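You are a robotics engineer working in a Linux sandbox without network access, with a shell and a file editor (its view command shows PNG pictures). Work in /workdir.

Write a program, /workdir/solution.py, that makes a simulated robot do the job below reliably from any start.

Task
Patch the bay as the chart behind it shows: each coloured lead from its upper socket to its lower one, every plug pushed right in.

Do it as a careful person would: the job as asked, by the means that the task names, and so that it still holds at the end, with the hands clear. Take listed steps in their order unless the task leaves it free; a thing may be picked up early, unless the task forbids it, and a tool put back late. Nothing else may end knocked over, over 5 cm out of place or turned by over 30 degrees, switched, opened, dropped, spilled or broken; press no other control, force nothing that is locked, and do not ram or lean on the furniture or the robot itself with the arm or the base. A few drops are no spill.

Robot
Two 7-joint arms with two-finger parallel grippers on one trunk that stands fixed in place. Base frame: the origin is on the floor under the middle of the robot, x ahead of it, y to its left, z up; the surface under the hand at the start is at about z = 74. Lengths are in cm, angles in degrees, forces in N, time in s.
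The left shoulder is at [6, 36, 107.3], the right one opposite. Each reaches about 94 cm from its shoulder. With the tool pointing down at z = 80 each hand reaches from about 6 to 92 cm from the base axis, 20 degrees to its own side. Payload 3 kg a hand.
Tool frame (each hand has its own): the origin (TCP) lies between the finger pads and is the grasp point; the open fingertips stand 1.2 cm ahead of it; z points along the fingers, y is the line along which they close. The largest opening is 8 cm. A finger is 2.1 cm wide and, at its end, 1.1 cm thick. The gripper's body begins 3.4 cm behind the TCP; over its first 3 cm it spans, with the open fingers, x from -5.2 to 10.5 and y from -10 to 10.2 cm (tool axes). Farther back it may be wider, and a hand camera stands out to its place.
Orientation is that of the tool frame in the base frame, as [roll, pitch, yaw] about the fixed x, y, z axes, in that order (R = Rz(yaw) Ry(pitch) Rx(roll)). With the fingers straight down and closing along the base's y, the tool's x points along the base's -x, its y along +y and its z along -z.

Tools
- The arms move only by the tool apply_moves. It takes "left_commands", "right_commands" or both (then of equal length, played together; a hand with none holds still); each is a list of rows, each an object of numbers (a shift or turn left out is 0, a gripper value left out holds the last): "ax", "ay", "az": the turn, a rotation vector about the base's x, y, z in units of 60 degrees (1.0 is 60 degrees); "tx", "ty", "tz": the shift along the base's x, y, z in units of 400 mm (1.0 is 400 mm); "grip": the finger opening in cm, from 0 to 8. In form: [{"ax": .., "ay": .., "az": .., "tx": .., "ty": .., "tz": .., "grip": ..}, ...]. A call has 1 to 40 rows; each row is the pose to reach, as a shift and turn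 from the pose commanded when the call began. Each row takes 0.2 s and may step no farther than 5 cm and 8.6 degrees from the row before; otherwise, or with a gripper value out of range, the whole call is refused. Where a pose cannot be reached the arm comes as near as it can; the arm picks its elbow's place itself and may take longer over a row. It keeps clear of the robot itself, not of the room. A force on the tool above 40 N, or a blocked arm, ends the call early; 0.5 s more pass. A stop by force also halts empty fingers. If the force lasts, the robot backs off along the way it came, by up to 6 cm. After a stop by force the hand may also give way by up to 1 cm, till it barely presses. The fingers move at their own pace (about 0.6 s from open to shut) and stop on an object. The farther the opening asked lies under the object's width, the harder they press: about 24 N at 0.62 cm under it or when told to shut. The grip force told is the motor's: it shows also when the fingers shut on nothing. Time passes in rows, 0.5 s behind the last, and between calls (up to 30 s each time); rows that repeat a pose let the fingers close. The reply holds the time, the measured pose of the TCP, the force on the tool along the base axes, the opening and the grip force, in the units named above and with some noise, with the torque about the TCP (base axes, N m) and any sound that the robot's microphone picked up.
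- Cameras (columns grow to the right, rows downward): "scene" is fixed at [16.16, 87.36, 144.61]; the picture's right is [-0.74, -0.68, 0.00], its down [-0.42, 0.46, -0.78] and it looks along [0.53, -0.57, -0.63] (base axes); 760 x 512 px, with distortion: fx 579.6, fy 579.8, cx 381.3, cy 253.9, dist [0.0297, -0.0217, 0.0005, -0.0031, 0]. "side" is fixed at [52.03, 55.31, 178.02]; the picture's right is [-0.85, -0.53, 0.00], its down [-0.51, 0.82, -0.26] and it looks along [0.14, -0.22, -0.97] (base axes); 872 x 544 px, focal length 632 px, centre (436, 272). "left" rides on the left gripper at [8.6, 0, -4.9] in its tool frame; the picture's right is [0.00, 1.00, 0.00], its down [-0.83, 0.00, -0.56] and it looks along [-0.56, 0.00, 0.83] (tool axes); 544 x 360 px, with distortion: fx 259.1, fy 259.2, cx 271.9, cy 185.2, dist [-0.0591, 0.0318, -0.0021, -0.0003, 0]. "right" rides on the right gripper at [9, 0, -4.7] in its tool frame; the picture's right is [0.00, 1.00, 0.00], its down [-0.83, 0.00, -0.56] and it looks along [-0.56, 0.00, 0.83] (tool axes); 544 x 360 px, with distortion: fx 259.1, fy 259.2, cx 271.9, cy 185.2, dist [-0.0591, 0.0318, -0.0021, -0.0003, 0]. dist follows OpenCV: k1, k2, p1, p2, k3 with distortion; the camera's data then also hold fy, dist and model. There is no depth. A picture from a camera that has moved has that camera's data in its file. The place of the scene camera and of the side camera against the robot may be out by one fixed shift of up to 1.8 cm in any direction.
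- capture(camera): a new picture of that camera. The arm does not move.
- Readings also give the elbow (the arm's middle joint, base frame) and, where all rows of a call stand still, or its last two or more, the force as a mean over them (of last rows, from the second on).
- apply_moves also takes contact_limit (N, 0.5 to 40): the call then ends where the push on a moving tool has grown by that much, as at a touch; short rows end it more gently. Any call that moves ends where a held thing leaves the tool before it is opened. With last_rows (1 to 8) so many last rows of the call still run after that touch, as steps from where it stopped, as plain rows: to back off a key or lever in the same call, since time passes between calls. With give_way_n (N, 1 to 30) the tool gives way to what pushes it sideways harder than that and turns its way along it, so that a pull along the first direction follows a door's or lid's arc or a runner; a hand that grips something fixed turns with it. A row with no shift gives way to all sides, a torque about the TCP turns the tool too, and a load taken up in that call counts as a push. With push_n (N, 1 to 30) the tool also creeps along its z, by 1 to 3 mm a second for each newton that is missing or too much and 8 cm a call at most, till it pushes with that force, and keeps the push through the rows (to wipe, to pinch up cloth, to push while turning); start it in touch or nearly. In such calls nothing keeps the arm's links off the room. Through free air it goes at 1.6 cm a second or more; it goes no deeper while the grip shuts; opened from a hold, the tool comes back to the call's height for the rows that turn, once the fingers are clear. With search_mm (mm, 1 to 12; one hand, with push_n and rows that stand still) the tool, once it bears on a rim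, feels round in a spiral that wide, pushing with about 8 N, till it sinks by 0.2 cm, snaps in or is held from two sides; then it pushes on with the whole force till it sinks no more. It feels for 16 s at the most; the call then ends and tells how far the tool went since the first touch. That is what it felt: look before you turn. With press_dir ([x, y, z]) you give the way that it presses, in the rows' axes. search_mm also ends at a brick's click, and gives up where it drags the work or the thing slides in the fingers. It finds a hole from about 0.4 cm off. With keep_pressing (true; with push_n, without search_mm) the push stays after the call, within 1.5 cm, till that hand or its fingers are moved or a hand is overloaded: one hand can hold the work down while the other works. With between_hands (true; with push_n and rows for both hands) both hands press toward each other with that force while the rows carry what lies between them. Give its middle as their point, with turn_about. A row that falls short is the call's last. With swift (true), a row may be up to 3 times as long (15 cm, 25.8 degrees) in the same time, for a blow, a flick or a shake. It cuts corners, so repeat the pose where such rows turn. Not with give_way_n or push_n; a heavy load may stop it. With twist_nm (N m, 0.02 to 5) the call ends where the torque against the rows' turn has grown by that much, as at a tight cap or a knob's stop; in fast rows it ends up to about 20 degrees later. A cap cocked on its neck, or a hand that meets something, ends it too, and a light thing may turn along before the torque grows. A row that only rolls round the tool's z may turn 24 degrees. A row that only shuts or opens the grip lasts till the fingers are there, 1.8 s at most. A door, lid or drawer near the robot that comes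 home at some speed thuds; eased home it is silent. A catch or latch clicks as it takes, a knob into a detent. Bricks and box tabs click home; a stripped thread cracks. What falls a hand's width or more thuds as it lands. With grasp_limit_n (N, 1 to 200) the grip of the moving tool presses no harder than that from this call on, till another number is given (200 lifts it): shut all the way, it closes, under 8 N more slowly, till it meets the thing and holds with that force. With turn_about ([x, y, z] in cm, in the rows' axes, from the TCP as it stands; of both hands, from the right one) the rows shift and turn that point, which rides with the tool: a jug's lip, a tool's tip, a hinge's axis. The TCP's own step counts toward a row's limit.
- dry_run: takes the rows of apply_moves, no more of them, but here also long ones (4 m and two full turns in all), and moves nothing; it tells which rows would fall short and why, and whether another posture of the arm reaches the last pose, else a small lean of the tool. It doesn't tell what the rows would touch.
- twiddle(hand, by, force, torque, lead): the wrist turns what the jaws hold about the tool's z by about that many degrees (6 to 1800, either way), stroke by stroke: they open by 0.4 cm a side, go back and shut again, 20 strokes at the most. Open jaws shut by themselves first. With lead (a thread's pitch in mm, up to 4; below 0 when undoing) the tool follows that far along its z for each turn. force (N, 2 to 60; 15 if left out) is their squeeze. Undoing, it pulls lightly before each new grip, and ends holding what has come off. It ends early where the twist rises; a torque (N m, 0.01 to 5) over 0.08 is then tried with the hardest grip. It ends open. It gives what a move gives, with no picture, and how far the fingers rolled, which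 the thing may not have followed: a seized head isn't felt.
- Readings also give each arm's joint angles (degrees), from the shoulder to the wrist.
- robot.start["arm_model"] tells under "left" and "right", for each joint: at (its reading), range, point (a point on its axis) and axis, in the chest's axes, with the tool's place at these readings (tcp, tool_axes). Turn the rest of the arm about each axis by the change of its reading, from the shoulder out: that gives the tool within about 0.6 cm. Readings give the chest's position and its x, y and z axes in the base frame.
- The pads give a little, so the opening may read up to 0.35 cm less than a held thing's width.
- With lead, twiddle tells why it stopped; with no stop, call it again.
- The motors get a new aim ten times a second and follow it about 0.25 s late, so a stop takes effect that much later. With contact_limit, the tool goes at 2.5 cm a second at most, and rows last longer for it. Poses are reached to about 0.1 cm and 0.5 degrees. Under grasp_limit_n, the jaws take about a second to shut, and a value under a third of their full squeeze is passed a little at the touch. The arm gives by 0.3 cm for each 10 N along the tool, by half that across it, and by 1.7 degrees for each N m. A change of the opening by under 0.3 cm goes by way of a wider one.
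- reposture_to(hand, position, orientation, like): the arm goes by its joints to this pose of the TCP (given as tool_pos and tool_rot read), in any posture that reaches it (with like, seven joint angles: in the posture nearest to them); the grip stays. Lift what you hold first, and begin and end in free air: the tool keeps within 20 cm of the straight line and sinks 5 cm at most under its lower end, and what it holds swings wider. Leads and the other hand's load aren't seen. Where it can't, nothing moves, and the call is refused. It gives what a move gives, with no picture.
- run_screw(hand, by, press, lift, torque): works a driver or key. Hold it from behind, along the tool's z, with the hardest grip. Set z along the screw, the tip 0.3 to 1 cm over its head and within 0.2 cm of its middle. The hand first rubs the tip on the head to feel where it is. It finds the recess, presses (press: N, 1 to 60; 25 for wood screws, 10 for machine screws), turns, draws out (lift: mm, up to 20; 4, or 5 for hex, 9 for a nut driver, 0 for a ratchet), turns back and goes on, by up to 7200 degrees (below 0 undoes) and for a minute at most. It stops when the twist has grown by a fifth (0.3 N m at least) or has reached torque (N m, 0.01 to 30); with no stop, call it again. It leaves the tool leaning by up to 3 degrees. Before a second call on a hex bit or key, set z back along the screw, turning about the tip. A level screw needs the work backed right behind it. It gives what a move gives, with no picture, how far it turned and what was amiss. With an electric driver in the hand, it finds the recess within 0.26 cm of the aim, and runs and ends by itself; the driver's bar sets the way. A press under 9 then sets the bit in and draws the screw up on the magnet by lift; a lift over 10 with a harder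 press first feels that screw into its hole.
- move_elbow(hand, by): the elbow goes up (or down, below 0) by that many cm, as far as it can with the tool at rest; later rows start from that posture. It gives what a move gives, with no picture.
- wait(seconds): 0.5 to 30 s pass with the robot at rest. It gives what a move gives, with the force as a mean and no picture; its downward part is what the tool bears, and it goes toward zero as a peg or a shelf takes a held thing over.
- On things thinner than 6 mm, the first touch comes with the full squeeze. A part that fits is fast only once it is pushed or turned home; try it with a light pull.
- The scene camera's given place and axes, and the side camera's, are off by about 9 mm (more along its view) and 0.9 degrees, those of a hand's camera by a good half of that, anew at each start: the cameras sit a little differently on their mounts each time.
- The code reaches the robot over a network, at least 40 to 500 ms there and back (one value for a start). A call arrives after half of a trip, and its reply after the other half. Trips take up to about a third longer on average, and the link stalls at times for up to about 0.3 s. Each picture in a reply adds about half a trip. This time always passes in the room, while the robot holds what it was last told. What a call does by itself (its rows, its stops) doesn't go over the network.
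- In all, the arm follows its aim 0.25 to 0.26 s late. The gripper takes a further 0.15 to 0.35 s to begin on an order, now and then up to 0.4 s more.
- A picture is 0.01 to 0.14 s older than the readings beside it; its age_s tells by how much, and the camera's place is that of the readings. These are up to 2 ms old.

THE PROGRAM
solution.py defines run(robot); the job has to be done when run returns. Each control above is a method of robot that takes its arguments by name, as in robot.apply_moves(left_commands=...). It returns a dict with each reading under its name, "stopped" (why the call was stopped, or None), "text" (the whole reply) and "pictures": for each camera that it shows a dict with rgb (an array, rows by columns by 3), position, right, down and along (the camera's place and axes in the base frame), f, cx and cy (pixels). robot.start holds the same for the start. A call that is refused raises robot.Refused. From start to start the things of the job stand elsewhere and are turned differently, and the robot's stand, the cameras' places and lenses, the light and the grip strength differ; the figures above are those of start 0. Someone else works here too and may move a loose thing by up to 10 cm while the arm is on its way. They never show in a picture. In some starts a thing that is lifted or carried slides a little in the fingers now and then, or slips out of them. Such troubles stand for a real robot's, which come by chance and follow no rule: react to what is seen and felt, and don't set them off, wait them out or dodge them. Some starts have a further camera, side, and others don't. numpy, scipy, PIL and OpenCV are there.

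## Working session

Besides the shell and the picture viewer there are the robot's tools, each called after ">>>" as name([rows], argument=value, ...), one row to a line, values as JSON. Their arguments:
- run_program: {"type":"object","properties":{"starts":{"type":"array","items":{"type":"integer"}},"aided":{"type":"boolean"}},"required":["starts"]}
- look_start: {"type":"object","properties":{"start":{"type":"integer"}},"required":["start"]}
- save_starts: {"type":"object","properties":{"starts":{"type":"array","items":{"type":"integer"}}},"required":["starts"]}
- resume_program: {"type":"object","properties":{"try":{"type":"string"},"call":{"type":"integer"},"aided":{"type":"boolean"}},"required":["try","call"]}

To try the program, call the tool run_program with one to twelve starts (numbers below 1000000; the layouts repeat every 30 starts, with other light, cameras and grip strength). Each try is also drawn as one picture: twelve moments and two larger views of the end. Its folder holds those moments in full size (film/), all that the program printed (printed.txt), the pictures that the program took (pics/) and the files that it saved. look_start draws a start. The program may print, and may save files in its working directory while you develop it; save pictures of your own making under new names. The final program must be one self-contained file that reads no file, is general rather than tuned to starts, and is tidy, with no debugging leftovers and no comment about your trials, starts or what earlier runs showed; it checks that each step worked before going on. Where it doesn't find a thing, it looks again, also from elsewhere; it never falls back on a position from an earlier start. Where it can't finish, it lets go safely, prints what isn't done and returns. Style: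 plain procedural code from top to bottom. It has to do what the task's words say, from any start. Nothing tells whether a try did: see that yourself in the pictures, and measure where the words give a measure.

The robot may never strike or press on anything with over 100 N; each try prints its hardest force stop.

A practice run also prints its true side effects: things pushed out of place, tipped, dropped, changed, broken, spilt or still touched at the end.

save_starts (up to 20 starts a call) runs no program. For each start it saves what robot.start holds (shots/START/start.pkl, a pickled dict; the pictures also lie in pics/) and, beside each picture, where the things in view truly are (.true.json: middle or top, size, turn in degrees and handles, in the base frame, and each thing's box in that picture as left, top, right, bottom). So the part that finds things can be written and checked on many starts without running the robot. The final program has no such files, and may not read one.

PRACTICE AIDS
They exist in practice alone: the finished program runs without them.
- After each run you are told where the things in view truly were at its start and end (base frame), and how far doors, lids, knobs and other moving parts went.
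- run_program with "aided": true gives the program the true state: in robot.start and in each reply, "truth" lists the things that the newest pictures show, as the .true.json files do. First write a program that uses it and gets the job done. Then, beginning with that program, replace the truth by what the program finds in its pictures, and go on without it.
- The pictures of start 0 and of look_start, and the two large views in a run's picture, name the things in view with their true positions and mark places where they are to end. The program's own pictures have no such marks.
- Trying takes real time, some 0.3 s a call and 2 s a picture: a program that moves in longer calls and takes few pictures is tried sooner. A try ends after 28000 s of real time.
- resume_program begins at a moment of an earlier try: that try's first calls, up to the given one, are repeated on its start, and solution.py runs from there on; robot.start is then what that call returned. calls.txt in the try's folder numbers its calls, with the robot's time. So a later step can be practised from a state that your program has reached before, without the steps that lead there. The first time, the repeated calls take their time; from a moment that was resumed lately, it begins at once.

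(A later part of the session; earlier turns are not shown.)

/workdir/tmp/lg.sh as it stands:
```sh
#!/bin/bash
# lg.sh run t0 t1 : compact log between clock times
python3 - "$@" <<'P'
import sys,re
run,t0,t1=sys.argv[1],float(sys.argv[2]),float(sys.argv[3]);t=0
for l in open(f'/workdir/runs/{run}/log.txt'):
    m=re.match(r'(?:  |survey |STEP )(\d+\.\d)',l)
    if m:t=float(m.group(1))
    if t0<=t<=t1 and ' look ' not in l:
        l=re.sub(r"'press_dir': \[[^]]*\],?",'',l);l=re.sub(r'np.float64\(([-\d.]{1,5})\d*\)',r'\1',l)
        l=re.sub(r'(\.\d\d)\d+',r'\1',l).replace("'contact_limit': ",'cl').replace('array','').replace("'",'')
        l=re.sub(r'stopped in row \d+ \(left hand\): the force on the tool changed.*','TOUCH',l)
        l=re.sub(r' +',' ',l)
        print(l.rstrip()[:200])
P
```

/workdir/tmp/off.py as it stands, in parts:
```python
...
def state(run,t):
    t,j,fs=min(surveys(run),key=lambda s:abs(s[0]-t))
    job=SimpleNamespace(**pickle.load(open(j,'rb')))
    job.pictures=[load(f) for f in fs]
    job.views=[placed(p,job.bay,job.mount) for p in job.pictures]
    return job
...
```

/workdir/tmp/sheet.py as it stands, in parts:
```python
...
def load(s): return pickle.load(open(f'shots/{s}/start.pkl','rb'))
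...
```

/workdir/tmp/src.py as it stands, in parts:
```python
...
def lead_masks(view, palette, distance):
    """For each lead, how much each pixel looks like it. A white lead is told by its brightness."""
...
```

>>> run_program(starts=[66,69,72,73,74,75,79,80,81,60,62,65], aided=true)

```text
start 66: the program ran to its end; ended at 1279 s after 597 calls; force stops 1, the hardest at 40 N; side effects: none; picture: runs/023_start66/film.png
truly, at the start (base frame, cm): red patch lead middle [67.0, 56.9, 74.3]; red plug middle [76.5, 59.0, 74.7], turned -90.0 degrees; red plug middle [76.5, 54.7, 74.7], turned -90.0 degrees; orange patch lead middle [67.0, 13.9, 74.3]; orange plug middle [76.5, 16.0, 74.7], turned -90.0 degrees; orange plug middle [76.5, 11.7, 74.7], turned -90.0 degrees; yellow patch lead middle [67.0, 39.7, 74.3]; yellow plug middle [76.5, 41.8, 74.7], turned -90.0 degrees; yellow plug middle [76.5, 37.5, 74.7], turned -90.0 degrees; green patch lead middle [67.0, 22.4, 74.3]; green plug middle [76.5, 24.6, 74.7], turned -90.0 degrees; green plug middle [76.5, 20.3, 74.7], turned -90.0 degrees; blue patch lead middle [75.3, 67.9, 74.3]; blue plug middle [84.9, 69.5, 74.7], turned -93.0 degrees; blue plug middle [84.6, 65.2, 74.7], turned -93.0 degrees; purple patch lead middle [72.0, 4.2, 74.3]
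truly, at the end (base frame, cm): red patch lead middle [73.9, 46.2, 76.8]; red plug middle [82.8, 50.1, 81.0], turned -90.0 degrees; red plug middle [82.8, 41.7, 76.8], turned -90.0 degrees; orange patch lead middle [73.8, 47.5, 77.0]; orange plug middle [82.8, 50.1, 76.8], turned -90.0 degrees; orange plug middle [82.8, 45.9, 81.0], turned -90.0 degrees; yellow patch lead middle [73.9, 40.2, 76.8]; yellow plug middle [82.8, 41.7, 81.0], turned -90.0 degrees; yellow plug middle [82.8, 37.5, 76.8], turned -90.0 degrees; green patch lead middle [74.3, 41.2, 77.6]; green plug middle [82.8, 37.5, 81.0], turned -90.0 degrees; green plug middle [82.8, 45.8, 76.8], turned -90.0 degrees; blue patch lead middle [74.1, 29.5, 77.2]; blue plug middle [82.8, 33.3, 81.0], turned -90.0 degrees; blue plug middle [82.8, 29.0, 76.8], turned -90.0 degrees; purple patch lead middle [74.1, 26.7, 77.6]
The bay is patched as the chart shows.

start 69: the program ran to its end; ended at 1401 s after 599 calls; force stops 0; side effects: none; picture: runs/023_start69/film.png
truly, at the start (base frame, cm): red patch lead middle [70.5, 58.6, 74.3]; red plug middle [79.8, 61.3, 74.7], turned -87.0 degrees; red plug middle [80.1, 57.0, 74.7], turned -87.0 degrees; orange patch lead middle [67.0, 13.9, 74.3]; orange plug middle [76.5, 16.0, 74.7], turned -90.0 degrees; orange plug middle [76.5, 11.7, 74.7], turned -90.0 degrees; yellow patch lead middle [67.1, 39.7, 74.3]; yellow plug middle [76.5, 41.8, 74.7], turned -90.0 degrees; yellow plug middle [76.5, 37.5, 74.7], turned -90.0 degrees; green patch lead middle [67.1, 22.4, 74.3]; green plug middle [76.5, 24.6, 74.7], turned -90.0 degrees; green plug middle [76.5, 20.3, 74.7], turned -90.0 degrees; blue patch lead middle [70.5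, 73.2, 74.3]; blue plug middle [80.1, 71.6, 74.7], turned -113.0 degrees; blue plug middle [78.4, 67.6, 74.7], turned -113.0 degrees; purple patch lead middle [72.7, 3.1, 74.3]
truly, at the end (base frame, cm): red patch lead middle [74.1, 46.2, 76.6]; red plug middle [82.8, 50.0, 81.0], turned -90.0 degrees; red plug middle [82.8, 41.6, 76.8], turned -90.0 degrees; orange patch lead middle [73.8, 47.4, 77.0]; orange plug middle [82.8, 50.0, 76.8], turned -90.0 degrees; orange plug middle [82.8, 45.8, 81.0], turned -90.0 degrees; yellow patch lead middle [73.9, 40.2, 76.8]; yellow plug middle [82.8, 41.6, 81.0], turned -90.0 degrees; yellow plug middle [82.8, 37.4, 76.8], turned -90.0 degrees; green patch lead middle [74.6, 40.8, 77.2]; green plug middle [82.8, 37.4, 81.0], turned -90.0 degrees; green plug middle [82.8, 45.8, 76.8], turned -90.0 degrees; blue patch lead middle [74.0, 29.6, 77.1]; blue plug middle [82.8, 33.2, 81.0], turned -90.0 degrees; blue plug middle [82.8, 29.0, 76.8], turned -90.0 degrees; purple patch lead middle [74.1, 26.8, 77.4]
The bay is patched as the chart shows.

start 72: the program ran to its end; ended at 1687 s after 838 calls; force stops 0; side effects: none; picture: runs/023_start72/film.png
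truly, at the start (base frame, cm): red patch lead middle [67.0, 56.8, 74.5]; red plug middle [76.4, 59.0, 74.7], turned -90.0 degrees; red plug middle [76.5, 54.7, 74.7], turned -90.0 degrees; orange patch lead middle [69.6, 11.5, 74.5]; orange plug middle [78.9, 14.4, 74.7], turned -84.0 degrees; orange plug middle [79.2, 9.8, 74.7], turned -89.0 degrees; yellow patch lead middle [67.1, 39.7, 74.3]; yellow plug middle [76.5, 41.8, 74.7], turned -90.0 degrees; yellow plug middle [76.5, 37.5, 74.7], turned -90.0 degrees; green patch lead middle [65.9, 22.6, 74.3]; green plug middle [75.2, 25.3, 74.7], turned -87.0 degrees; green plug middle [75.4, 21.0, 74.7], turned -87.0 degrees; blue patch lead middle [67.8, 62.9, 74.5]; blue plug middle [74.0, 70.5, 74.7], turned -51.0 degrees; blue plug middle [76.3, 66.9, 74.7], turned -53.0 degrees; purple patch lead middle [75.7, 6.9, 74.3]
truly, at the end (base frame, cm): red patch lead middle [74.0, 46.4, 76.8]; red plug middle [82.8, 50.0, 81.0], turned -90.0 degrees; red plug middle [82.8, 41.6, 76.8], turned -90.0 degrees; orange patch lead middle [73.8, 47.5, 77.0]; orange plug middle [82.8, 50.0, 76.8], turned -90.0 degrees; orange plug middle [82.8, 45.8, 81.0], turned -90.0 degrees; yellow patch lead middle [73.9, 40.2, 76.8]; yellow plug middle [82.8, 41.6, 81.0], turned -90.0 degrees; yellow plug middle [82.8, 37.4, 76.8], turned -90.0 degrees; green patch lead middle [74.5, 41.1, 77.3]; green plug middle [82.8, 37.4, 81.0], turned -90.0 degrees; green plug middle [82.8, 45.8, 76.8], turned -90.0 degrees; blue patch lead middle [74.1, 30.2, 76.6]; blue plug middle [82.8, 33.2, 81.0], turned -90.0 degrees; blue plug middle [82.8, 29.0, 76.8], turned -90.0 degrees; purple patch lead middle [73.9, 27.5, 76.8]
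undone [14]

start 73: the program ran to its end; ended at 1354 s after 584 calls; force stops 0; side effects: none; picture: runs/023_start73/film.png
truly, at the start (base frame, cm): red patch lead middle [67.1, 56.8, 74.3]; red plug middle [76.5, 59.0, 74.7], turned -90.0 degrees; red plug middle [76.5, 54.7, 74.7], turned -90.0 degrees; orange patch lead middle [66.1, 14.2, 74.3]; orange plug middle [75.6, 16.0, 74.7], turned -92.0 degrees; orange plug middle [75.4, 11.7, 74.7], turned -92.0 degrees; yellow patch lead middle [67.1, 39.7, 74.3]; yellow plug middle [76.5, 41.8, 74.7], turned -90.0 degrees; yellow plug middle [76.5, 37.5, 74.7], turned -90.0 degrees; green patch lead middle [67.1, 22.4, 74.3]; green plug middle [76.5, 24.6, 74.7], turned -90.0 degrees; green plug middle [76.5, 20.3, 74.7], turned -90.0 degrees; blue patch lead middle [65.8, 70.0, 74.3]; blue plug middle [75.5, 69.2, 74.7], turned -108.0 degrees; blue plug middle [74.2, 65.1, 74.7], turned -108.0 degrees; purple patch lead middle [61.4, 6.8, 74.3]
truly, at the end (base frame, cm): red patch lead middle [74.0, 46.3, 76.7]; red plug middle [82.8, 50.0, 81.0], turned -90.0 degrees; red plug middle [82.8, 41.6, 76.8], turned -90.0 degrees; orange patch lead middle [73.8, 47.5, 77.1]; orange plug middle [82.8, 50.0, 76.8], turned -90.0 degrees; orange plug middle [82.8, 45.8, 81.0], turned -90.0 degrees; yellow patch lead middle [73.9, 40.2, 76.9]; yellow plug middle [82.8, 41.6, 81.0], turned -90.0 degrees; yellow plug middle [82.8, 37.4, 76.8], turned -90.0 degrees; green patch lead middle [74.4, 41.2, 77.5]; green plug middle [82.8, 37.4, 81.0], turned -90.0 degrees; green plug middle [82.8, 45.8, 76.8], turned -90.0 degrees; blue patch lead middle [74.1, 29.4, 77.8]; blue plug middle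 [82.8, 33.2, 81.0], turned -90.0 degrees; blue plug middle [82.8, 29.0, 76.8], turned -90.0 degrees; purple patch lead middle [74.0, 27.1, 77.3]
The bay is patched as the chart shows.

start 74: the program ran to its end; ended at 1431 s after 660 calls; force stops 0; side effects: none; picture: runs/023_start74/film.png
truly, at the start (base frame, cm): red patch lead middle [75.3, 63.7, 74.3]; red plug middle [84.7, 65.7, 74.7], turned -91.0 degrees; red plug middle [84.7, 61.4, 74.7], turned -91.0 degrees; orange patch lead middle [67.2, 12.8, 74.4]; orange plug middle [76.4, 16.3, 74.7], turned -79.0 degrees; orange plug middle [76.7, 11.9, 74.7], turned -84.0 degrees; yellow patch lead middle [67.0, 39.7, 74.3]; yellow plug middle [76.5, 41.8, 74.7], turned -90.0 degrees; yellow plug middle [76.5, 37.5, 74.7], turned -90.0 degrees; green patch lead middle [67.0, 22.4, 74.3]; green plug middle [76.5, 24.6, 74.7], turned -90.0 degrees; green plug middle [76.5, 20.3, 74.7], turned -90.0 degrees; blue patch lead middle [65.6, 70.0, 74.3]; blue plug middle [75.2, 71.3, 74.7], turned -95.0 degrees; blue plug middle [74.8, 67.0, 74.7], turned -95.0 degrees; purple patch lead middle [74.8, 10.1, 74.9]
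truly, at the end (base frame, cm): red patch lead middle [73.8, 46.2, 77.3]; red plug middle [82.8, 50.1, 81.0], turned -90.0 degrees; red plug middle [82.8, 41.7, 76.8], turned -90.0 degrees; orange patch lead middle [74.2, 47.7, 77.1]; orange plug middle [82.8, 45.9, 81.0], turned -90.0 degrees; orange plug middle [82.8, 50.0, 76.8], turned -90.0 degrees; yellow patch lead middle [74.2, 39.8, 77.1]; yellow plug middle [82.8, 37.5, 76.8], turned -90.0 degrees; yellow plug middle [82.8, 41.7, 81.0], turned -90.0 degrees; green patch lead middle [73.8, 41.3, 77.2]; green plug middle [82.8, 45.9, 76.8], turned -90.0 degrees; green plug middle [82.8, 37.5, 81.0], turned -90.0 degrees; blue patch lead middle [73.9, 31.5, 77.7]; blue plug middle [82.8, 29.1, 76.8], turned -90.0 degrees; blue plug middle [82.8, 33.2, 81.0], turned -90.0 degrees; purple patch lead middle [74.2, 28.0, 77.5]
The bay is patched as the chart shows.

start 75: the program ran to its end; ended at 1409 s after 642 calls; force stops 0; side effects: none; picture: runs/023_start75/film.png
truly, at the start (base frame, cm): red patch lead middle [67.1, 56.8, 74.3]; red plug middle [76.5, 59.0, 74.7], turned -90.0 degrees; red plug middle [76.5, 54.7, 74.7], turned -90.0 degrees; orange patch lead middle [67.9, 12.3, 74.3]; orange plug middle [76.6, 16.4, 74.7], turned -78.0 degrees; orange plug middle [77.6, 12.2, 74.7], turned -78.0 degrees; yellow patch lead middle [67.1, 39.7, 74.3]; yellow plug middle [76.5, 41.8, 74.7], turned -90.0 degrees; yellow plug middle [76.5, 37.5, 74.7], turned -90.0 degrees; green patch lead middle [67.1, 22.4, 74.3]; green plug middle [76.5, 24.6, 74.7], turned -90.0 degrees; green plug middle [76.5, 20.3, 74.7], turned -90.0 degrees; blue patch lead middle [72.4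, 73.5, 74.3]; blue plug middle [81.8, 71.3, 74.7], turned -116.0 degrees; blue plug middle [79.9, 67.4, 74.7], turned -116.0 degrees; purple patch lead middle [62.7, 10.8, 74.5]
truly, at the end (base frame, cm): red patch lead middle [74.0, 46.4, 76.7]; red plug middle [82.8, 50.0, 81.0], turned -90.0 degrees; red plug middle [82.8, 41.6, 76.8], turned -90.0 degrees; orange patch lead middle [73.8, 47.4, 77.0]; orange plug middle [82.8, 50.0, 76.8], turned -90.0 degrees; orange plug middle [82.8, 45.8, 81.0], turned -90.0 degrees; yellow patch lead middle [73.8, 40.1, 77.1]; yellow plug middle [82.8, 41.6, 81.0], turned -90.0 degrees; yellow plug middle [82.8, 37.4, 76.8], turned -90.0 degrees; green patch lead middle [74.6, 40.9, 77.1]; green plug middle [82.8, 37.5, 81.0], turned -90.0 degrees; green plug middle [82.8, 45.8, 76.8], turned -90.0 degrees; blue patch lead middle [74.1, 29.5, 77.2]; blue plug middle [82.8, 33.2, 81.0], turned -90.0 degrees; blue plug middle [82.8, 29.0, 76.8], turned -90.0 degrees; purple patch lead middle [74.2, 26.8, 77.4]
The bay is patched as the chart shows.

start 79: the program ran to its end; ended at 1357 s after 603 calls; force stops 0; side effects: none; picture: runs/023_start79/film.png
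truly, at the start (base frame, cm): red patch lead middle [73.8, 61.8, 74.3]; red plug middle [83.4, 63.6, 74.7], turned -112.0 degrees; red plug middle [81.8, 59.6, 74.7], turned -112.0 degrees; orange patch lead middle [69.3, 14.4, 74.3]; orange plug middle [79.0, 14.0, 74.7], turned -105.0 degrees; orange plug middle [77.9, 9.9, 74.7], turned -105.0 degrees; yellow patch lead middle [67.0, 39.7, 74.3]; yellow plug middle [76.5, 41.8, 74.7], turned -90.0 degrees; yellow plug middle [76.5, 37.5, 74.7], turned -90.0 degrees; green patch lead middle [65.8, 24.6, 74.3]; green plug middle [75.5, 25.5, 74.7], turned -97.0 degrees; green plug middle [74.9, 21.2, 74.7], turned -97.0 degrees; blue patch lead middle [64.7, 64.0, 74.3]; blue plug middle [73.6, 67.9, 74.7], turned -79.0 degrees; blue plug middle [74.4, 63.6, 74.7], turned -79.0 degrees; purple patch lead middle [66.5, 8.7, 74.3]
truly, at the end (base frame, cm): red patch lead middle [74.5, 46.4, 78.0]; red plug middle [82.8, 41.7, 76.8], turned -90.0 degrees; red plug middle [82.8, 50.1, 81.0], turned -90.0 degrees; orange patch lead middle [74.1, 47.7, 76.5]; orange plug middle [82.8, 50.1, 76.8], turned -90.0 degrees; orange plug middle [82.8, 45.9, 81.0], turned -89.0 degrees; yellow patch lead middle [73.7, 40.1, 77.1]; yellow plug middle [82.8, 41.7, 81.0], turned -90.0 degrees; yellow plug middle [82.8, 37.5, 76.8], turned -90.0 degrees; green patch lead middle [74.9, 40.5, 76.9]; green plug middle [82.8, 37.5, 81.0], turned -90.0 degrees; green plug middle [82.8, 45.8, 76.8], turned -90.0 degrees; blue patch lead middle [74.0, 29.4, 77.3]; blue plug middle [82.8, 33.3, 81.0], turned -90.0 degrees; blue plug middle [82.8, 29.1, 76.8], turned -90.0 degrees; purple patch lead middle [74.2, 26.7, 77.5]
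The bay is patched as the chart shows.

start 80: the program ran to its end; ended at 1586 s after 651 calls; force stops 0; side effects: none; picture: runs/023_start80/film.png
truly, at the start (base frame, cm): red patch lead middle [67.0, 56.9, 74.3]; red plug middle [76.5, 59.0, 74.7], turned -90.0 degrees; red plug middle [76.5, 54.7, 74.7], turned -90.0 degrees; orange patch lead middle [68.9, 13.7, 74.3]; orange plug middle [78.4, 15.5, 74.7], turned -92.0 degrees; orange plug middle [78.3, 11.2, 74.7], turned -92.0 degrees; yellow patch lead middle [67.0, 39.7, 74.3]; yellow plug middle [76.5, 41.8, 74.7], turned -90.0 degrees; yellow plug middle [76.5, 37.5, 74.7], turned -90.0 degrees; green patch lead middle [67.0, 22.4, 74.3]; green plug middle [76.5, 24.6, 74.7], turned -90.0 degrees; green plug middle [76.5, 20.3, 74.7], turned -90.0 degrees; blue patch lead middle [69.8, 70.8, 74.3]; blue plug middle [79.0, 73.6, 74.7], turned -86.0 degrees; blue plug middle [79.3, 69.3, 74.7], turned -86.0 degrees; purple patch lead middle [76.1, 8.9, 74.3]
truly, at the end (base frame, cm): red patch lead middle [74.0, 46.3, 76.7]; red plug middle [82.8, 50.1, 81.0], turned -90.0 degrees; red plug middle [82.8, 41.7, 76.8], turned -90.0 degrees; orange patch lead middle [73.8, 47.2, 76.9]; orange plug middle [82.8, 50.1, 76.8], turned -90.0 degrees; orange plug middle [82.8, 45.9, 81.0], turned -90.0 degrees; yellow patch lead middle [73.8, 40.2, 77.0]; yellow plug middle [82.8, 41.7, 81.0], turned -90.0 degrees; yellow plug middle [82.8, 37.5, 76.8], turned -90.0 degrees; green patch lead middle [74.6, 40.8, 77.3]; green plug middle [82.8, 37.5, 81.0], turned -90.0 degrees; green plug middle [82.8, 45.8, 76.8], turned -90.0 degrees; blue patch lead middle [73.7,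 31.7, 77.7]; blue plug middle [82.8, 33.3, 81.0], turned -90.0 degrees; blue plug middle [82.8, 29.1, 76.8], turned 90.0 degrees; purple patch lead middle [73.9, 26.5, 78.1]
The bay is patched as the chart shows.

start 81: the program ran to its end; ended at 1387 s after 635 calls; force stops 0; side effects: none; picture: runs/023_start81/film.png
truly, at the start (base frame, cm): red patch lead middle [67.1, 56.8, 74.3]; red plug middle [76.5, 59.0, 74.7], turned -90.0 degrees; red plug middle [76.5, 54.7, 74.7], turned -90.0 degrees; orange patch lead middle [73.1, 19.7, 74.8]; orange plug middle [80.3, 14.6, 74.8], turned 65.0 degrees; orange plug middle [78.9, 12.3, 74.7], turned 29.0 degrees; yellow patch lead middle [67.1, 39.7, 74.3]; yellow plug middle [76.5, 41.8, 74.7], turned -90.0 degrees; yellow plug middle [76.5, 37.5, 74.7], turned -90.0 degrees; green patch lead middle [67.2, 21.3, 74.4]; green plug middle [76.5, 24.4, 74.7], turned -83.0 degrees; green plug middle [76.5, 21.2, 74.7], turned -78.0 degrees; blue patch lead middle [70.2, 63.4, 74.3]; blue plug middle [78.0, 69.2, 74.7], turned -66.0 degrees; blue plug middle [79.7, 65.2, 74.7], turned -66.0 degrees; purple patch lead middle [64.0, 7.1, 74.3]
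truly, at the end (base frame, cm): red patch lead middle [73.8, 46.1, 77.4]; red plug middle [82.8, 50.0, 81.0], turned -90.0 degrees; red plug middle [82.8, 41.6, 76.8], turned -90.0 degrees; orange patch lead middle [74.3, 48.0, 77.4]; orange plug middle [82.8, 50.0, 76.8], turned 90.0 degrees; orange plug middle [82.8, 45.8, 81.0], turned 90.0 degrees; yellow patch lead middle [74.2, 39.7, 77.0]; yellow plug middle [82.8, 37.4, 76.8], turned -90.0 degrees; yellow plug middle [82.8, 41.6, 81.0], turned -90.0 degrees; green patch lead middle [73.9, 41.3, 77.1]; green plug middle [82.8, 45.8, 76.8], turned -90.0 degrees; green plug middle [82.8, 37.4, 81.0], turned -90.0 degrees; blue patch lead middle [74.0, 31.4, 77.5]; blue plug middle [82.8, 29.0, 76.8], turned -90.0 degrees; blue plug middle [82.8, 33.2, 81.0], turned -90.0 degrees; purple patch lead middle [74.0, 27.4, 77.4]
The bay is patched as the chart shows.

start 60: the program ran to its end; ended at 1418 s after 637 calls; force stops 0; side effects: none; picture: runs/023_start60/film.png
truly, at the start (base frame, cm): red patch lead middle [72.9, 61.9, 74.3]; red plug middle [82.3, 64.5, 74.7], turned -87.0 degrees; red plug middle [82.5, 60.2, 74.7], turned -87.0 degrees; orange patch lead middle [68.1, 13.4, 74.3]; orange plug middle [77.3, 16.2, 74.7], turned -86.0 degrees; orange plug middle [77.7, 11.9, 74.7], turned -86.0 degrees; yellow patch lead middle [67.1, 39.7, 74.3]; yellow plug middle [76.5, 41.8, 74.7], turned -90.0 degrees; yellow plug middle [76.5, 37.5, 74.7], turned -90.0 degrees; green patch lead middle [67.1, 22.4, 74.3]; green plug middle [76.5, 24.6, 74.7], turned -90.0 degrees; green plug middle [76.5, 20.3, 74.7], turned -90.0 degrees; blue patch lead middle [63.3, 71.3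, 74.3]; blue plug middle [73.0, 71.2, 74.7], turned -104.0 degrees; blue plug middle [71.9, 67.1, 74.7], turned -104.0 degrees; purple patch lead middle [66.2, 0.5, 74.3]
truly, at the end (base frame, cm): red patch lead middle [74.5, 45.4, 77.2]; red plug middle [82.8, 41.6, 76.8], turned -90.0 degrees; red plug middle [82.8, 50.0, 81.0], turned -90.0 degrees; orange patch lead middle [73.7, 47.7, 77.2]; orange plug middle [82.8, 50.0, 76.8], turned -90.0 degrees; orange plug middle [82.8, 45.8, 81.0], turned -90.0 degrees; yellow patch lead middle [73.6, 39.8, 77.6]; yellow plug middle [82.8, 41.6, 81.0], turned -90.0 degrees; yellow plug middle [82.8, 37.4, 76.8], turned -90.0 degrees; green patch lead middle [74.5, 43.0, 77.9]; green plug middle [82.8, 37.5, 81.0], turned -90.0 degrees; green plug middle [82.8, 45.8, 76.8], turned -90.0 degrees; blue patch lead middle [73.6, 31.2, 77.8]; blue plug middle [82.8, 33.2, 81.0], turned -90.0 degrees; blue plug middle [82.8, 29.0, 76.8], turned -90.0 degrees; purple patch lead middle [74.1, 26.8, 77.2]
The bay is patched as the chart shows.

start 62: the program ran to its end; ended at 1459 s after 630 calls; force stops 0; side effects: none; picture: runs/023_start62/film.png
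truly, at the start (base frame, cm): red patch lead middle [70.9, 58.5, 74.3]; red plug middle [80.0, 62.0, 74.7], turned -82.0 degrees; red plug middle [80.6, 57.7, 74.7], turned -82.0 degrees; orange patch lead middle [70.9, 13.1, 74.3]; orange plug middle [80.6, 13.2, 74.7], turned -102.0 degrees; orange plug middle [79.7, 9.0, 74.7], turned -102.0 degrees; yellow patch lead middle [67.1, 39.7, 74.3]; yellow plug middle [76.5, 41.8, 74.7], turned -90.0 degrees; yellow plug middle [76.5, 37.5, 74.7], turned -90.0 degrees; green patch lead middle [66.8, 24.8, 74.3]; green plug middle [76.3, 22.8, 74.7], turned -115.0 degrees; green plug middle [74.5, 18.9, 74.7], turned -115.0 degrees; blue patch lead middle [75.2, 67.0, 74.3]; blue plug middle [84.6, 69.2, 74.7], turned -90.0 degrees; blue plug middle [84.6, 64.9, 74.7], turned -90.0 degrees; purple patch lead middle [62.3, 4.6, 74.3]
truly, at the end (base frame, cm): red patch lead middle [73.8, 46.2, 77.3]; red plug middle [82.8, 50.0, 81.0], turned -90.0 degrees; red plug middle [82.8, 41.6, 76.8], turned -90.0 degrees; orange patch lead middle [74.2, 47.4, 77.0]; orange plug middle [82.8, 45.8, 81.0], turned -90.0 degrees; orange plug middle [82.8, 50.0, 76.8], turned -90.0 degrees; yellow patch lead middle [74.0, 39.7, 77.4]; yellow plug middle [82.8, 37.5, 76.8], turned -90.0 degrees; yellow plug middle [82.8, 41.6, 81.0], turned -90.0 degrees; green patch lead middle [73.8, 41.3, 77.3]; green plug middle [82.8, 45.8, 76.8], turned -90.0 degrees; green plug middle [82.8, 37.4, 81.0], turned -90.0 degrees; blue patch lead middle [73.8, 31.7, 77.0]; blue plug middle [82.8, 33.2, 81.0], turned -90.0 degrees; blue plug middle [82.8, 29.0, 76.8], turned -90.0 degrees; purple patch lead middle [74.1, 27.5, 77.4]
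The bay is patched as the chart shows.

start 65: the program ran to its end; ended at 1615 s after 749 calls; force stops 0; side effects: none; picture: runs/023_start65/film.png
truly, at the start (base frame, cm): red patch lead middle [68.4, 57.0, 74.3]; red plug middle [77.7, 59.5, 74.7], turned -88.0 degrees; red plug middle [77.9, 55.2, 74.7], turned -88.0 degrees; orange patch lead middle [67.0, 13.9, 74.3]; orange plug middle [76.5, 16.0, 74.7], turned -90.0 degrees; orange plug middle [76.5, 11.7, 74.7], turned -90.0 degrees; yellow patch lead middle [67.1, 39.7, 74.3]; yellow plug middle [76.5, 41.8, 74.7], turned -90.0 degrees; yellow plug middle [76.5, 37.5, 74.7], turned -90.0 degrees; green patch lead middle [67.1, 22.4, 74.3]; green plug middle [76.5, 24.6, 74.7], turned -90.0 degrees; green plug middle [76.5, 20.3, 74.7], turned -90.0 degrees; blue patch lead middle [73.8, 61.7, 74.3]; blue plug middle [81.6, 65.7, 74.7], turned -61.0 degrees; blue plug middle [83.7, 61.9, 74.7], turned -62.0 degrees; purple patch lead middle [69.4, 2.1, 74.3]
truly, at the end (base frame, cm): red patch lead middle [73.8, 46.2, 77.4]; red plug middle [82.8, 50.0, 81.0], turned -90.0 degrees; red plug middle [82.8, 41.6, 76.8], turned -90.0 degrees; orange patch lead middle [74.1, 47.4, 77.3]; orange plug middle [82.8, 45.8, 81.0], turned -90.0 degrees; orange plug middle [82.8, 50.0, 76.8], turned -90.0 degrees; yellow patch lead middle [74.3, 39.8, 76.9]; yellow plug middle [82.8, 37.4, 76.8], turned -90.0 degrees; yellow plug middle [82.8, 41.6, 81.0], turned -90.0 degrees; green patch lead middle [73.9, 41.3, 77.0]; green plug middle [82.8, 45.8, 76.8], turned -90.0 degrees; green plug middle [82.8, 37.4, 81.0], turned -90.0 degrees; blue patch lead middle [75.1,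 33.9, 77.6]; blue plug middle [82.8, 29.0, 76.8], turned -90.0 degrees; blue plug middle [82.8, 33.2, 81.0], turned -90.0 degrees; purple patch lead middle [74.1, 27.4, 77.3]
The bay is patched as the chart shows.
```

```bash
cd /workdir; for r in 66 69 73 74 75 79 80 81 60 62 65; do bash tmp/sm.sh 023_start$r | grep -E "==|<<<|half|SEARCH|STRAY" | sed 's/STOP@[0-9.]*//g; s/rock([^)]*)/r/g' | cut -c1-170; done; bash tmp/sm.sh 023_start72 | sed 's/rock([^)]*)/r/g' | cut -c1-170; grep -h "40 N\|above 40\|force on the tool" runs/023_start66/log.txt | grep -v changed | cut -c1-300
```

```text
== 023_start66
891.2 s5 Bl shift7.4 CC0.96 park   <<<<<
== 023_start69
960.0 s5 Bl shift8.1 CC0.93 park   <<<<<
== 023_start73
480.6 s1 Gl at(-8,-15,0.7,-1,0) 0.95  d0.12 p0.46 SEARCH pin(2.22,-0.08,0.03) home 0.06s 
733.3 s9 O at(-20,2,0.7,-105,0) 0.91  d0.28 p0.66 SEARCH pin(1.61,0.04,-0.25) home -0.0s 
983.6 s5 Bl at(-10,30,0.7,-20,0) 0.96  d0.14 p0.6 SEARCH pin(1.8,-0.03,-0.) home 0.03s 
1141.4 s13 V at(-19,-26,0.7,-100,0) 0.9  d0.37 p0.69 SEARCH pin(1.51,-0.09,-0.22) home 0.96 home -0.02s 
== 023_start74
287.1 s0 Ol shift3.0 at(-8,-19,0.7,11,0) 0.83 park   <<<<<
821.8 s11 G at(-17,-5,0.7,-89,-0) 0.91  d0.16 p0.36 SEARCH pin(1.71,-0.01,-0.14) home -0.04s 
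888.5 s6 Vl shift3.5 at(-1,-30,0.7,-38,0) 0.81 park   <<<<<
1195.1 s13 V shift3.4 at(-18,3,0.8,112,-0) 0.93 park   <<<<<
== 023_start75
384.8 s3 Yl at(-8,2,0.7,-2,0) 0.93  d0.11 p0.21 SEARCH pin(1.18,-0.08,-0.31) r home 1.14 home 1.01   <<<<<
475.7 s3 Y half home 0.03s 
982.8 s5 Bl shift8.6 CC0.94 park   <<<<<
1278.7 s14 W SHORT at(-16,2,0.9,91,-0) 0.81  d0.08 p0.12 SEARCH pin(1.98,-0.04,0.17) home 0.03s 
== 023_start79
580.8 s8 R shift3.4 at(-20,-10,0.9,-129,-0) 0.93 park     <<<<<
== 023_start80
812.6 s6 Vr shift3.5 at(1,-30,0.7,-17,-0) 0.95 park   <<<<<
1073.9 s5 Bl shift4.8 CC0.96 park   <<<<<
1241.9 s12 B shift3.0 at(-20,4,0.7,100,-2) 0.93 park   <<<<<
1294.1 s12 B at(-20,11,0.7,111,-1) 0.96  d0.16 p0.25 SEARCH pin(1.25,-0.1,0.16) r home 0.07s 
1368.0 s14 W at(-18,2,0.9,95,0) 0.75  d0.23 p0.68 SEARCH pin(2.06,-0.02,0.23) home 0.93 home -0.01s 
== 023_start81
128.9 s1 Gr at(-8,-11,0.8,5,-5) 0.9  d-0.08 p-0.04 SEARCH pin(0.93,-0.19,-0.08) r r r home -0.02s 
449.7 s0 Ol shift5.4 at(-6,-22,0.9,-56,8) 0.77   <<<<<
489.8 s0 Ol shift5.0 CC0.97 park   <<<<<
1220.0 s14 W shift3.4 at(-18,-0,0.8,101,1) 0.73 park   <<<<<
== 023_start60
481.3 s8 R shift5.5 at(-18,-9,0.8,-98,-1) 0.94 park    <<<<<
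1107.6 s7 Wl shift None   <<<<<
1121.6 s7 Wl shift3.8 CC0.74 park   <<<<<
== 023_start62
314.9 s11 G at(-20,-6,1.1,-93,-12) 0.89  d-0.2 p-0.18 SEARCH pin(0.53,-0.06,0.2) r r r r r r home -0.46 home -0.52   <<<<<
410.8 s11 G half home -0.45 home -0.44   <<<<<
== 023_start65
34.6 s7 Wr at(-8,-2,0.7,0,-1) 0.12   <<<<<
70.4 s7 Wr shift3.2 at(-8,-6,0.8,-1,-4) 0.9 park     <<<<<
150.1 s7 Wr shift3.0 at(-22,10,1.0,97,-5) 0.9 park     <<<<<
1198.8 s7 Wr shift3.9 CC0.93 park    <<<<<
1250.8 s7 Wr shift7.1 CC0.96 park   <<<<<
1316.9 s7 Wr at(-12,28,0.7,56,2) 0.27   <<<<<
1347.8 s7 Wr at(-12,28,0.8,55,1) 0.22   <<<<<
1459.1 s14 W at(-18,-6,0.8,97,-4) 0.2   <<<<<
1547.1 s15 P at(-20,9,0.8,95,-3) 0.96  d0.19 p0.23 SEARCH pin(1.07,0.,0.26) r r r home 0.01s 
== 023_start72
34.3 s4 Pr at(-8,15,0.7,-2,-0) 0.89 STOP@105.5 d1.3 p1.77 pin(1.77,0.03,0.) home -0.03s 
129.9 s0 Or at(-5,-21,0.7,7,1) 0.96 STOP@187.6 d1.39 p1.88 pin(1.88,0.06,-0.03) home 0.94 home -0.03s 
213.9 s2 Rl at(-8,19,0.7,-2,0) 0.93 STOP@265.6 d0.26 p0.78 pin(0.78,-0.,0.1) r r r r home 1.03 home -0.01s 
297.4 s8 R at(-18,22,0.8,93,-1) 0.93 STOP@332.4 d1.26 p1.67 pin(1.67,0.02,-0.06) home 0.0s 
355.3 s3 Yl at(-8,2,0.7,-1,1) 0.88 STOP@414.8 d1.38 p1.8 pin(1.8,-0.05,0.04) home -0.02s 
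438.9 s1 Gl at(-9,-14,0.7,2,-0) 0.96 STOP@500.5 d1.15 p1.54 pin(1.54,-0.02,-0.03) home 0.9 home -0.02s 
527.1 s11 G at(-19,26,0.7,99,0) 0.95 d1.67 pin(1.67,-0.06,-0.02) home 0.03s 
593.5 s10 Y at(-17,19,0.8,96,0) 0.93 STOP@633.2 d1.38 p1.87 pin(1.87,-0.03,-0.) home 0.93 home -0.02s 
660.1 s9 O at(-20,1,0.7,-109,0) 0.91 STOP@696.6 d1.25 p1.73 pin(1.73,-0.03,-0.) home -0.06s 
720.5 s7 Wr shift3.2 at(-8,-6,0.7,1,-0) 0.79 park STOP@772.3   <<<<<
785.5 s7 Wr at(-18,7,0.7,68,-1) 0.64 STOP@844.7 d1.14 p1.56 pin(1.56,-0.02,0.07) home -0.01s 
868.2 s5 Bl at(-6,31,0.7,57,-0) 0.95 STOP@925.8 d1.34 p1.71 pin(1.71,-0.03,-0.07) home 0.02s 
950.3 s12 B at(-18,8,0.8,97,-0) 0.93 STOP@984.6 d1.33 p1.78 pin(1.78,-0.06,0.02) home 0.93 home -0.03s 
1011.3 s6 Vl at(0,-32,0.7,-14,0) 0.92 STOP@1073.7 d1.13 p1.57 pin(1.57,-0.04,-0.1) home 0.95 home 0.01s 
1100.3 s13 V at(-18,4,0.8,98,-2) 0.93 STOP@1134.5 d0.99 p1.38 pin(1.38,-0.04,-0.12) r home 0.01s 
1160.1 s14 W at(-19,-29,0.9,93,7) 0.31 STOP@1201.1 d0.39 p0.75 pin(0.75,-0.1,0.22) r r r r home -0.51 home -0.58   <<<<<
1232.7 s14 W shift9.1 CC0.82   <<<<<
1283.4 s14 W shift9.1 CC0.74 STOP@1310.0   <<<<<
1328.5 s15 P STRAY[14] shift8.9 CC0.76   <<<<<
1366.7 s15 P at(-16,-16,0.8,-88,-4) 0.94 STOP@1398.4 d1. p1.1 pin(1.1,-0.02,-0.11) r r home 1.1 home -0.02s 
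1427.3 s14 W shift9.0 CC0.14   <<<<<
1452.7 s14 W shift9.6 CC0.9 STOP@1473.9   <<<<<
1486.5 s14 W shift4.0 CC0.89 STOP@1506.6   <<<<<
1522.7 s14 W shift10.1 CC0.87 STOP@1539.0 STOP@1545.9   <<<<<
1558.8 s14 W shift9.9 CC0.92 STOP@1581.7   <<<<<
1596.3 s14 W shift9.2 CC0.92 STOP@1615.9 STOP@1618.8   <<<<<
1631.3 s14 W shift8.8 CC0.91 STOP@1659.6   <<<<<
1674.2 s14 W shift None   <<<<<
  971.1 move feel [-10.77  23.55   1.49   7.93  25.9 ] [0.0, 0.1, 0.0] 3.04 0.1 {'contact_limit': 5} stopped in row 15 (left hand): the force on the tool passed its limit at 40 N (the readings are from after the stop); the commanded pose is now the measured one 
```

```bash
cd /workdir; bash tmp/lg.sh 023_start72 1150 1245 | grep -v "^ [0-9.]* \(move\|set_grip\)" | cut -c1-200; cat tmp/pc.py; python3 tmp/pc.py 023_start72 1152 1235 4 480
```

```text
 bay [0. 0. 0. 0.15] 0.93
survey 1160.1 unseen [] emptied set() [107, 144, 134, 104, 131, 132, 162, 124]
 out 4 [-1.3 -2.1 2.8 0. 0. ] 0.49 0.49
 plug 6 [-18.57 -28.65 1.19 93.63 22.95] 0.85 0.88
 plug 7 [-15.38 -16.32 0.86 268.17 -5.09] 0.75 0.82
STEP 1160.1 socket 14 lead 6 side 0 strays [] half []
 option {cost: 1.29, pose: ([-18.52, -29.47, 1.84, 93.63, 28.95]), opening: 3, style: (6, 0, 0.5, 0.38), plug: ([-18.57, -28.65, 1.19, 93.63, 22.95])}
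 close [-18.56 -28.63 0.92 92.58 7.4 ] [ 0.01 0.02 -0.26 -1.05 -15.55] 0.31
 direct [ 0.39 -0.11 0.07 -0.13 -0.1 ]
 1202.7 start_pin plug_up [ -3.97 -10.6 8.06 -0.13 6. ] [-3.6, -0.2, 2.3] 1.22 37.4 {push_n: 8, }
 pushed [ 0.75 -0.1 0.22 -0.13 -0. ]
 pin [ 0.75 -0.1 0.22 -0.13 -0. ]
 1204.0 start_pin plug_up [ -3.8 -10.69 7.78 -0.14 8.7 ] [-5.3, -0.1, 3.8] 1.22 36.2 {turn_about: [4.37, 0.10, -1.05], push_n: 8, }
 rock [ 0.92 -0.19 -0.06 -0.14 2.7 ]
 1205.4 start_pin plug_up [ -3.58 -10.62 7.53 -0.25 11.8 ] [-3.9, -1.0, 1.3] 1.22 37.2 {turn_about: [4.20, 0.19, -0.77], push_n: 8, }
 rock [ 1.14 -0.12 -0.31 -0.25 5.8 ]
 1206.8 start_pin plug_up [ -3.31 -10.6 7.32 -0.2 14.6 ] [-4.4, -0.7, 2.5] 1.22 37.3 {turn_about: [3.98, 0.12, -0.52], push_n: 8, }
 rock [ 1.41 -0.1 -0.52 -0.2 8.6 ]
 1208.2 start_pin plug_up [ -2.91 -10.61 7.84 -0.12 5.7 ] [-2.7, -0.1, 1.4] 1.22 37.1 {turn_about: [3.71, 0.10, -0.31], push_n: 8, }
 rock [ 1.81 -0.11 0. -0.12 -0.3 ]
 home 14 -0.51 False False
 home 14 -0.58 False False
RESULT False
 bay [ 0. -0.04 0. 0.15] 0.94
survey 1232.7 unseen [] emptied {14} [93, 148, 133, 85, 127, 128, 112, 140]
 out 14 [ -1.3 -10.5 7. 0. 0. ] 0.22 0.22
 plug 6 [ -8.57 -13.2 0.85 2.64 5.05] 0.43 0.49
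 plug 7 [-15.55 -16.38 0.98 272.07 -6.8 ] 0.75 0.92
STEP 1232.7 socket 14 lead 6 side 0 strays [] half []
 option None
 shift namespace(cost=9.13, pose=([ -13.29, -16.56, 1.35, -198.77, 0. ]), opening=1.8, style=None, plug=([-31.42, -10.39, 1.35, 161.23, 0. ]), middle=([-13.29, -16.56, 1.35]))
# pc.py run t0 t1 [cols] [width] [crop]: the non-survey left pictures taken between two times
import sys,re,glob,cv2,numpy as np,json,os
run=sys.argv[1];t0,t1=float(sys.argv[2]),float(sys.argv[3])
cols=int(sys.argv[4]) if len(sys.argv)>4 else 3;W=int(sys.argv[5]) if len(sys.argv)>5 else 544
d=f'/workdir/runs/{run}'
calls={int(l.split()[0]):(float(l.split()[1]),l.split()[3]) for l in open(d+'/calls.txt')}
pics=sorted(glob.glob(d+'/pics/*_left.png'),key=lambda f:int(os.path.basename(f).split('_')[0]))[1:]
caps=[t for n,(t,k) in sorted(calls.items()) if k=='capture'][-len(pics):]
ims=[]
for t,f in zip(caps,pics):
    if t0<=t<=t1 and json.load(open(f[:-3]+'json'))['position'][2]<100:
        im=cv2.imread(f)
        if len(sys.argv)>6: x0,y0,x1,y1=map(int,sys.argv[6].split(','));im=im[y0:y1,x0:x1]
        im=cv2.resize(im,(W,W*im.shape[0]//im.shape[1]),interpolation=cv2.INTER_AREA if W<im.shape[1] else cv2.INTER_CUBIC)
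        cv2.putText(im,f'{t} {os.path.basename(f)[:-9]}',(3,14),0,0.5,(0,255,255),1);ims.append(im)
while len(ims)%cols: ims.append(ims[0]*0)
cv2.imwrite('/workdir/tmp/v.png',np.vstack([np.hstack(ims[i:i+cols]) for i in range(0,len(ims),cols)]))
```

View /workdir/tmp/v.png

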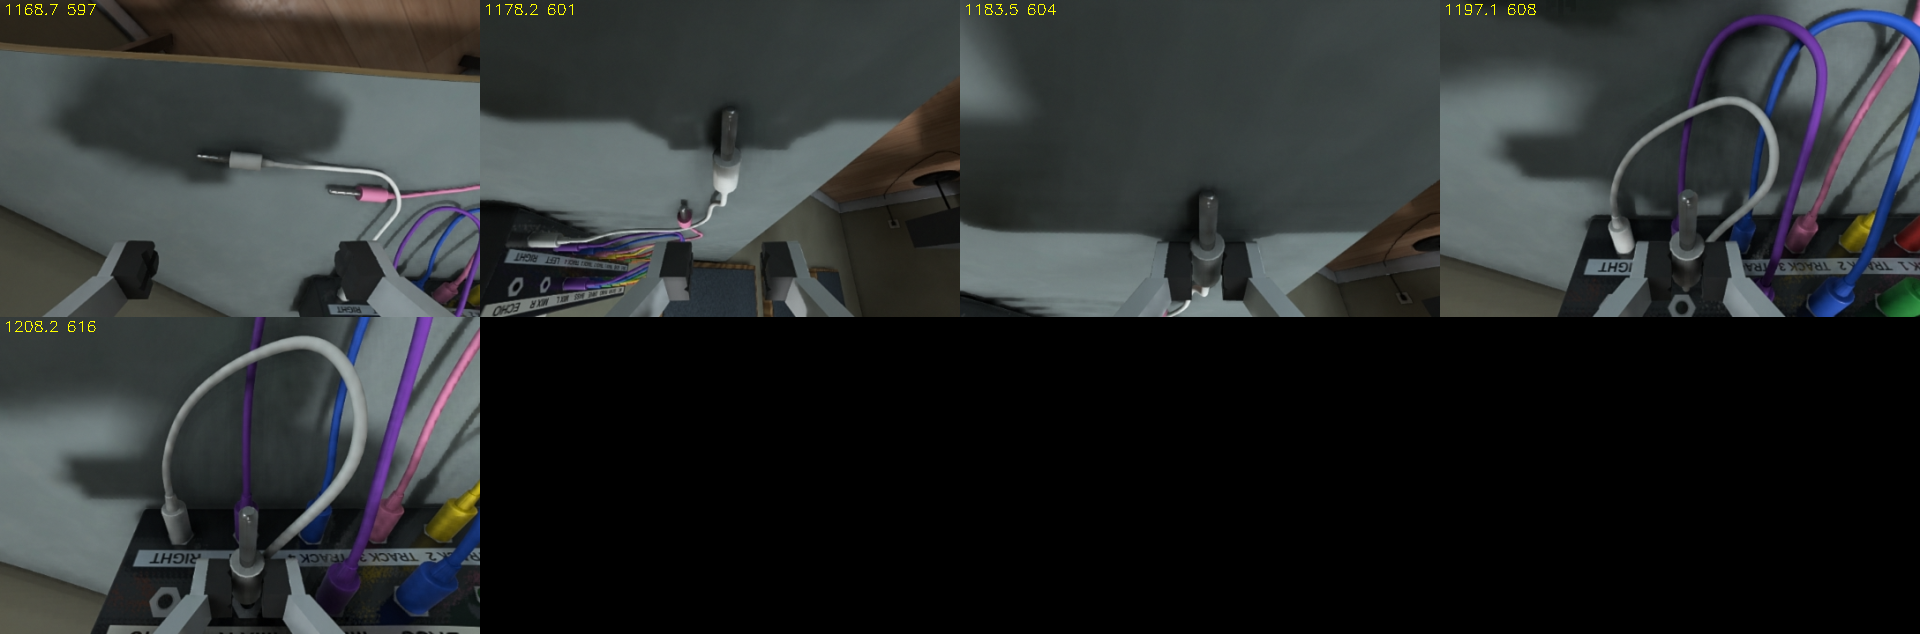

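```bash
cd /workdir/tmp; cat > wv.py <<'EOF'
# wv.py RUN:t0:t1 ... : non-survey pictures before a grasp with the white mask
from off import *
ims=[]
for spec in sys.argv[1:]:
    run,t0,t1=spec.split(':');t0,t1=float(t0),float(t1);d=f'/workdir/runs/{run}'
    calls={int(l.split()[0]):(float(l.split()[1]),l.split()[3]) for l in open(d+'/calls.txt')}
    pics=sorted(glob.glob(d+'/pics/*_left.png'),key=lambda f:int(os.path.basename(f).split('_')[0]))[1:]
    caps=[t for n,(t,k) in sorted(calls.items()) if k=='capture'][-len(pics):]
    job=state(run,t0)
    for t,f in zip(caps,pics):
        v=load(f);h=v['position'][2]-74
        if t0<=t<=t1 and h<22:
            m=lead_masks(v,job.palette,12 if h<14 else 19)[6]
            im=np.vstack([v['rgb'][...,::-1],np.dstack([m*255]*3).astype(np.uint8)])
            im=cv2.resize(im,None,fx=0.58,fy=0.58,interpolation=cv2.INTER_AREA);cv2.putText(im,f'{run[-2:]} {t} h{h:.0f}',(3,14),0,0.5,(0,255,255),1);ims.append(im)
while len(ims)%6: ims.append(ims[0]*0)
cv2.imwrite('v.png',np.vstack([np.hstack(ims[i:i+6]) for i in range(0,len(ims),6)]))
EOF
python3 wv.py 023_start65:35:92 023_start65:1317:1400 023_start65:1459:1510 023_start72:1160:1179; cd ..; bash tmp/sm.sh 023_start65 | grep W | cut -c1-150
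```

```text
34.6 s7 Wr at(-8,-2,0.7,0,-1) 0.12   <<<<<
70.4 s7 Wr shift3.2 at(-8,-6,0.8,-1,-4) 0.9 park STOP@134.6 STOP@136.5   <<<<<
150.1 s7 Wr shift3.0 at(-22,10,1.0,97,-5) 0.9 park STOP@207.6 STOP@209.4   <<<<<
1198.8 s7 Wr shift3.9 CC0.93 park STOP@1224.2   <<<<<
1250.8 s7 Wr shift7.1 CC0.96 park   <<<<<
1316.9 s7 Wr at(-12,28,0.7,56,2) 0.27   <<<<<
1347.8 s7 Wr at(-12,28,0.8,55,1) 0.22   <<<<<
1380.5 s7 Wl at(-10,24,0.8,1,1) 0.4 STOP@1435.2 d1.33 p1.81 pin(1.81,0.05,0.02) home -0.01s 
1459.1 s14 W at(-18,-6,0.8,97,-4) 0.2   <<<<<
1486.1 s14 W at(-18,-6,0.8,99,-3) 0.86 STOP@1519.5 d0.94 p1.1 pin(1.1,-0.06,-0.08) rock(1.4,-3.2) rock(1.64,-5.7) home -0.0s 
```

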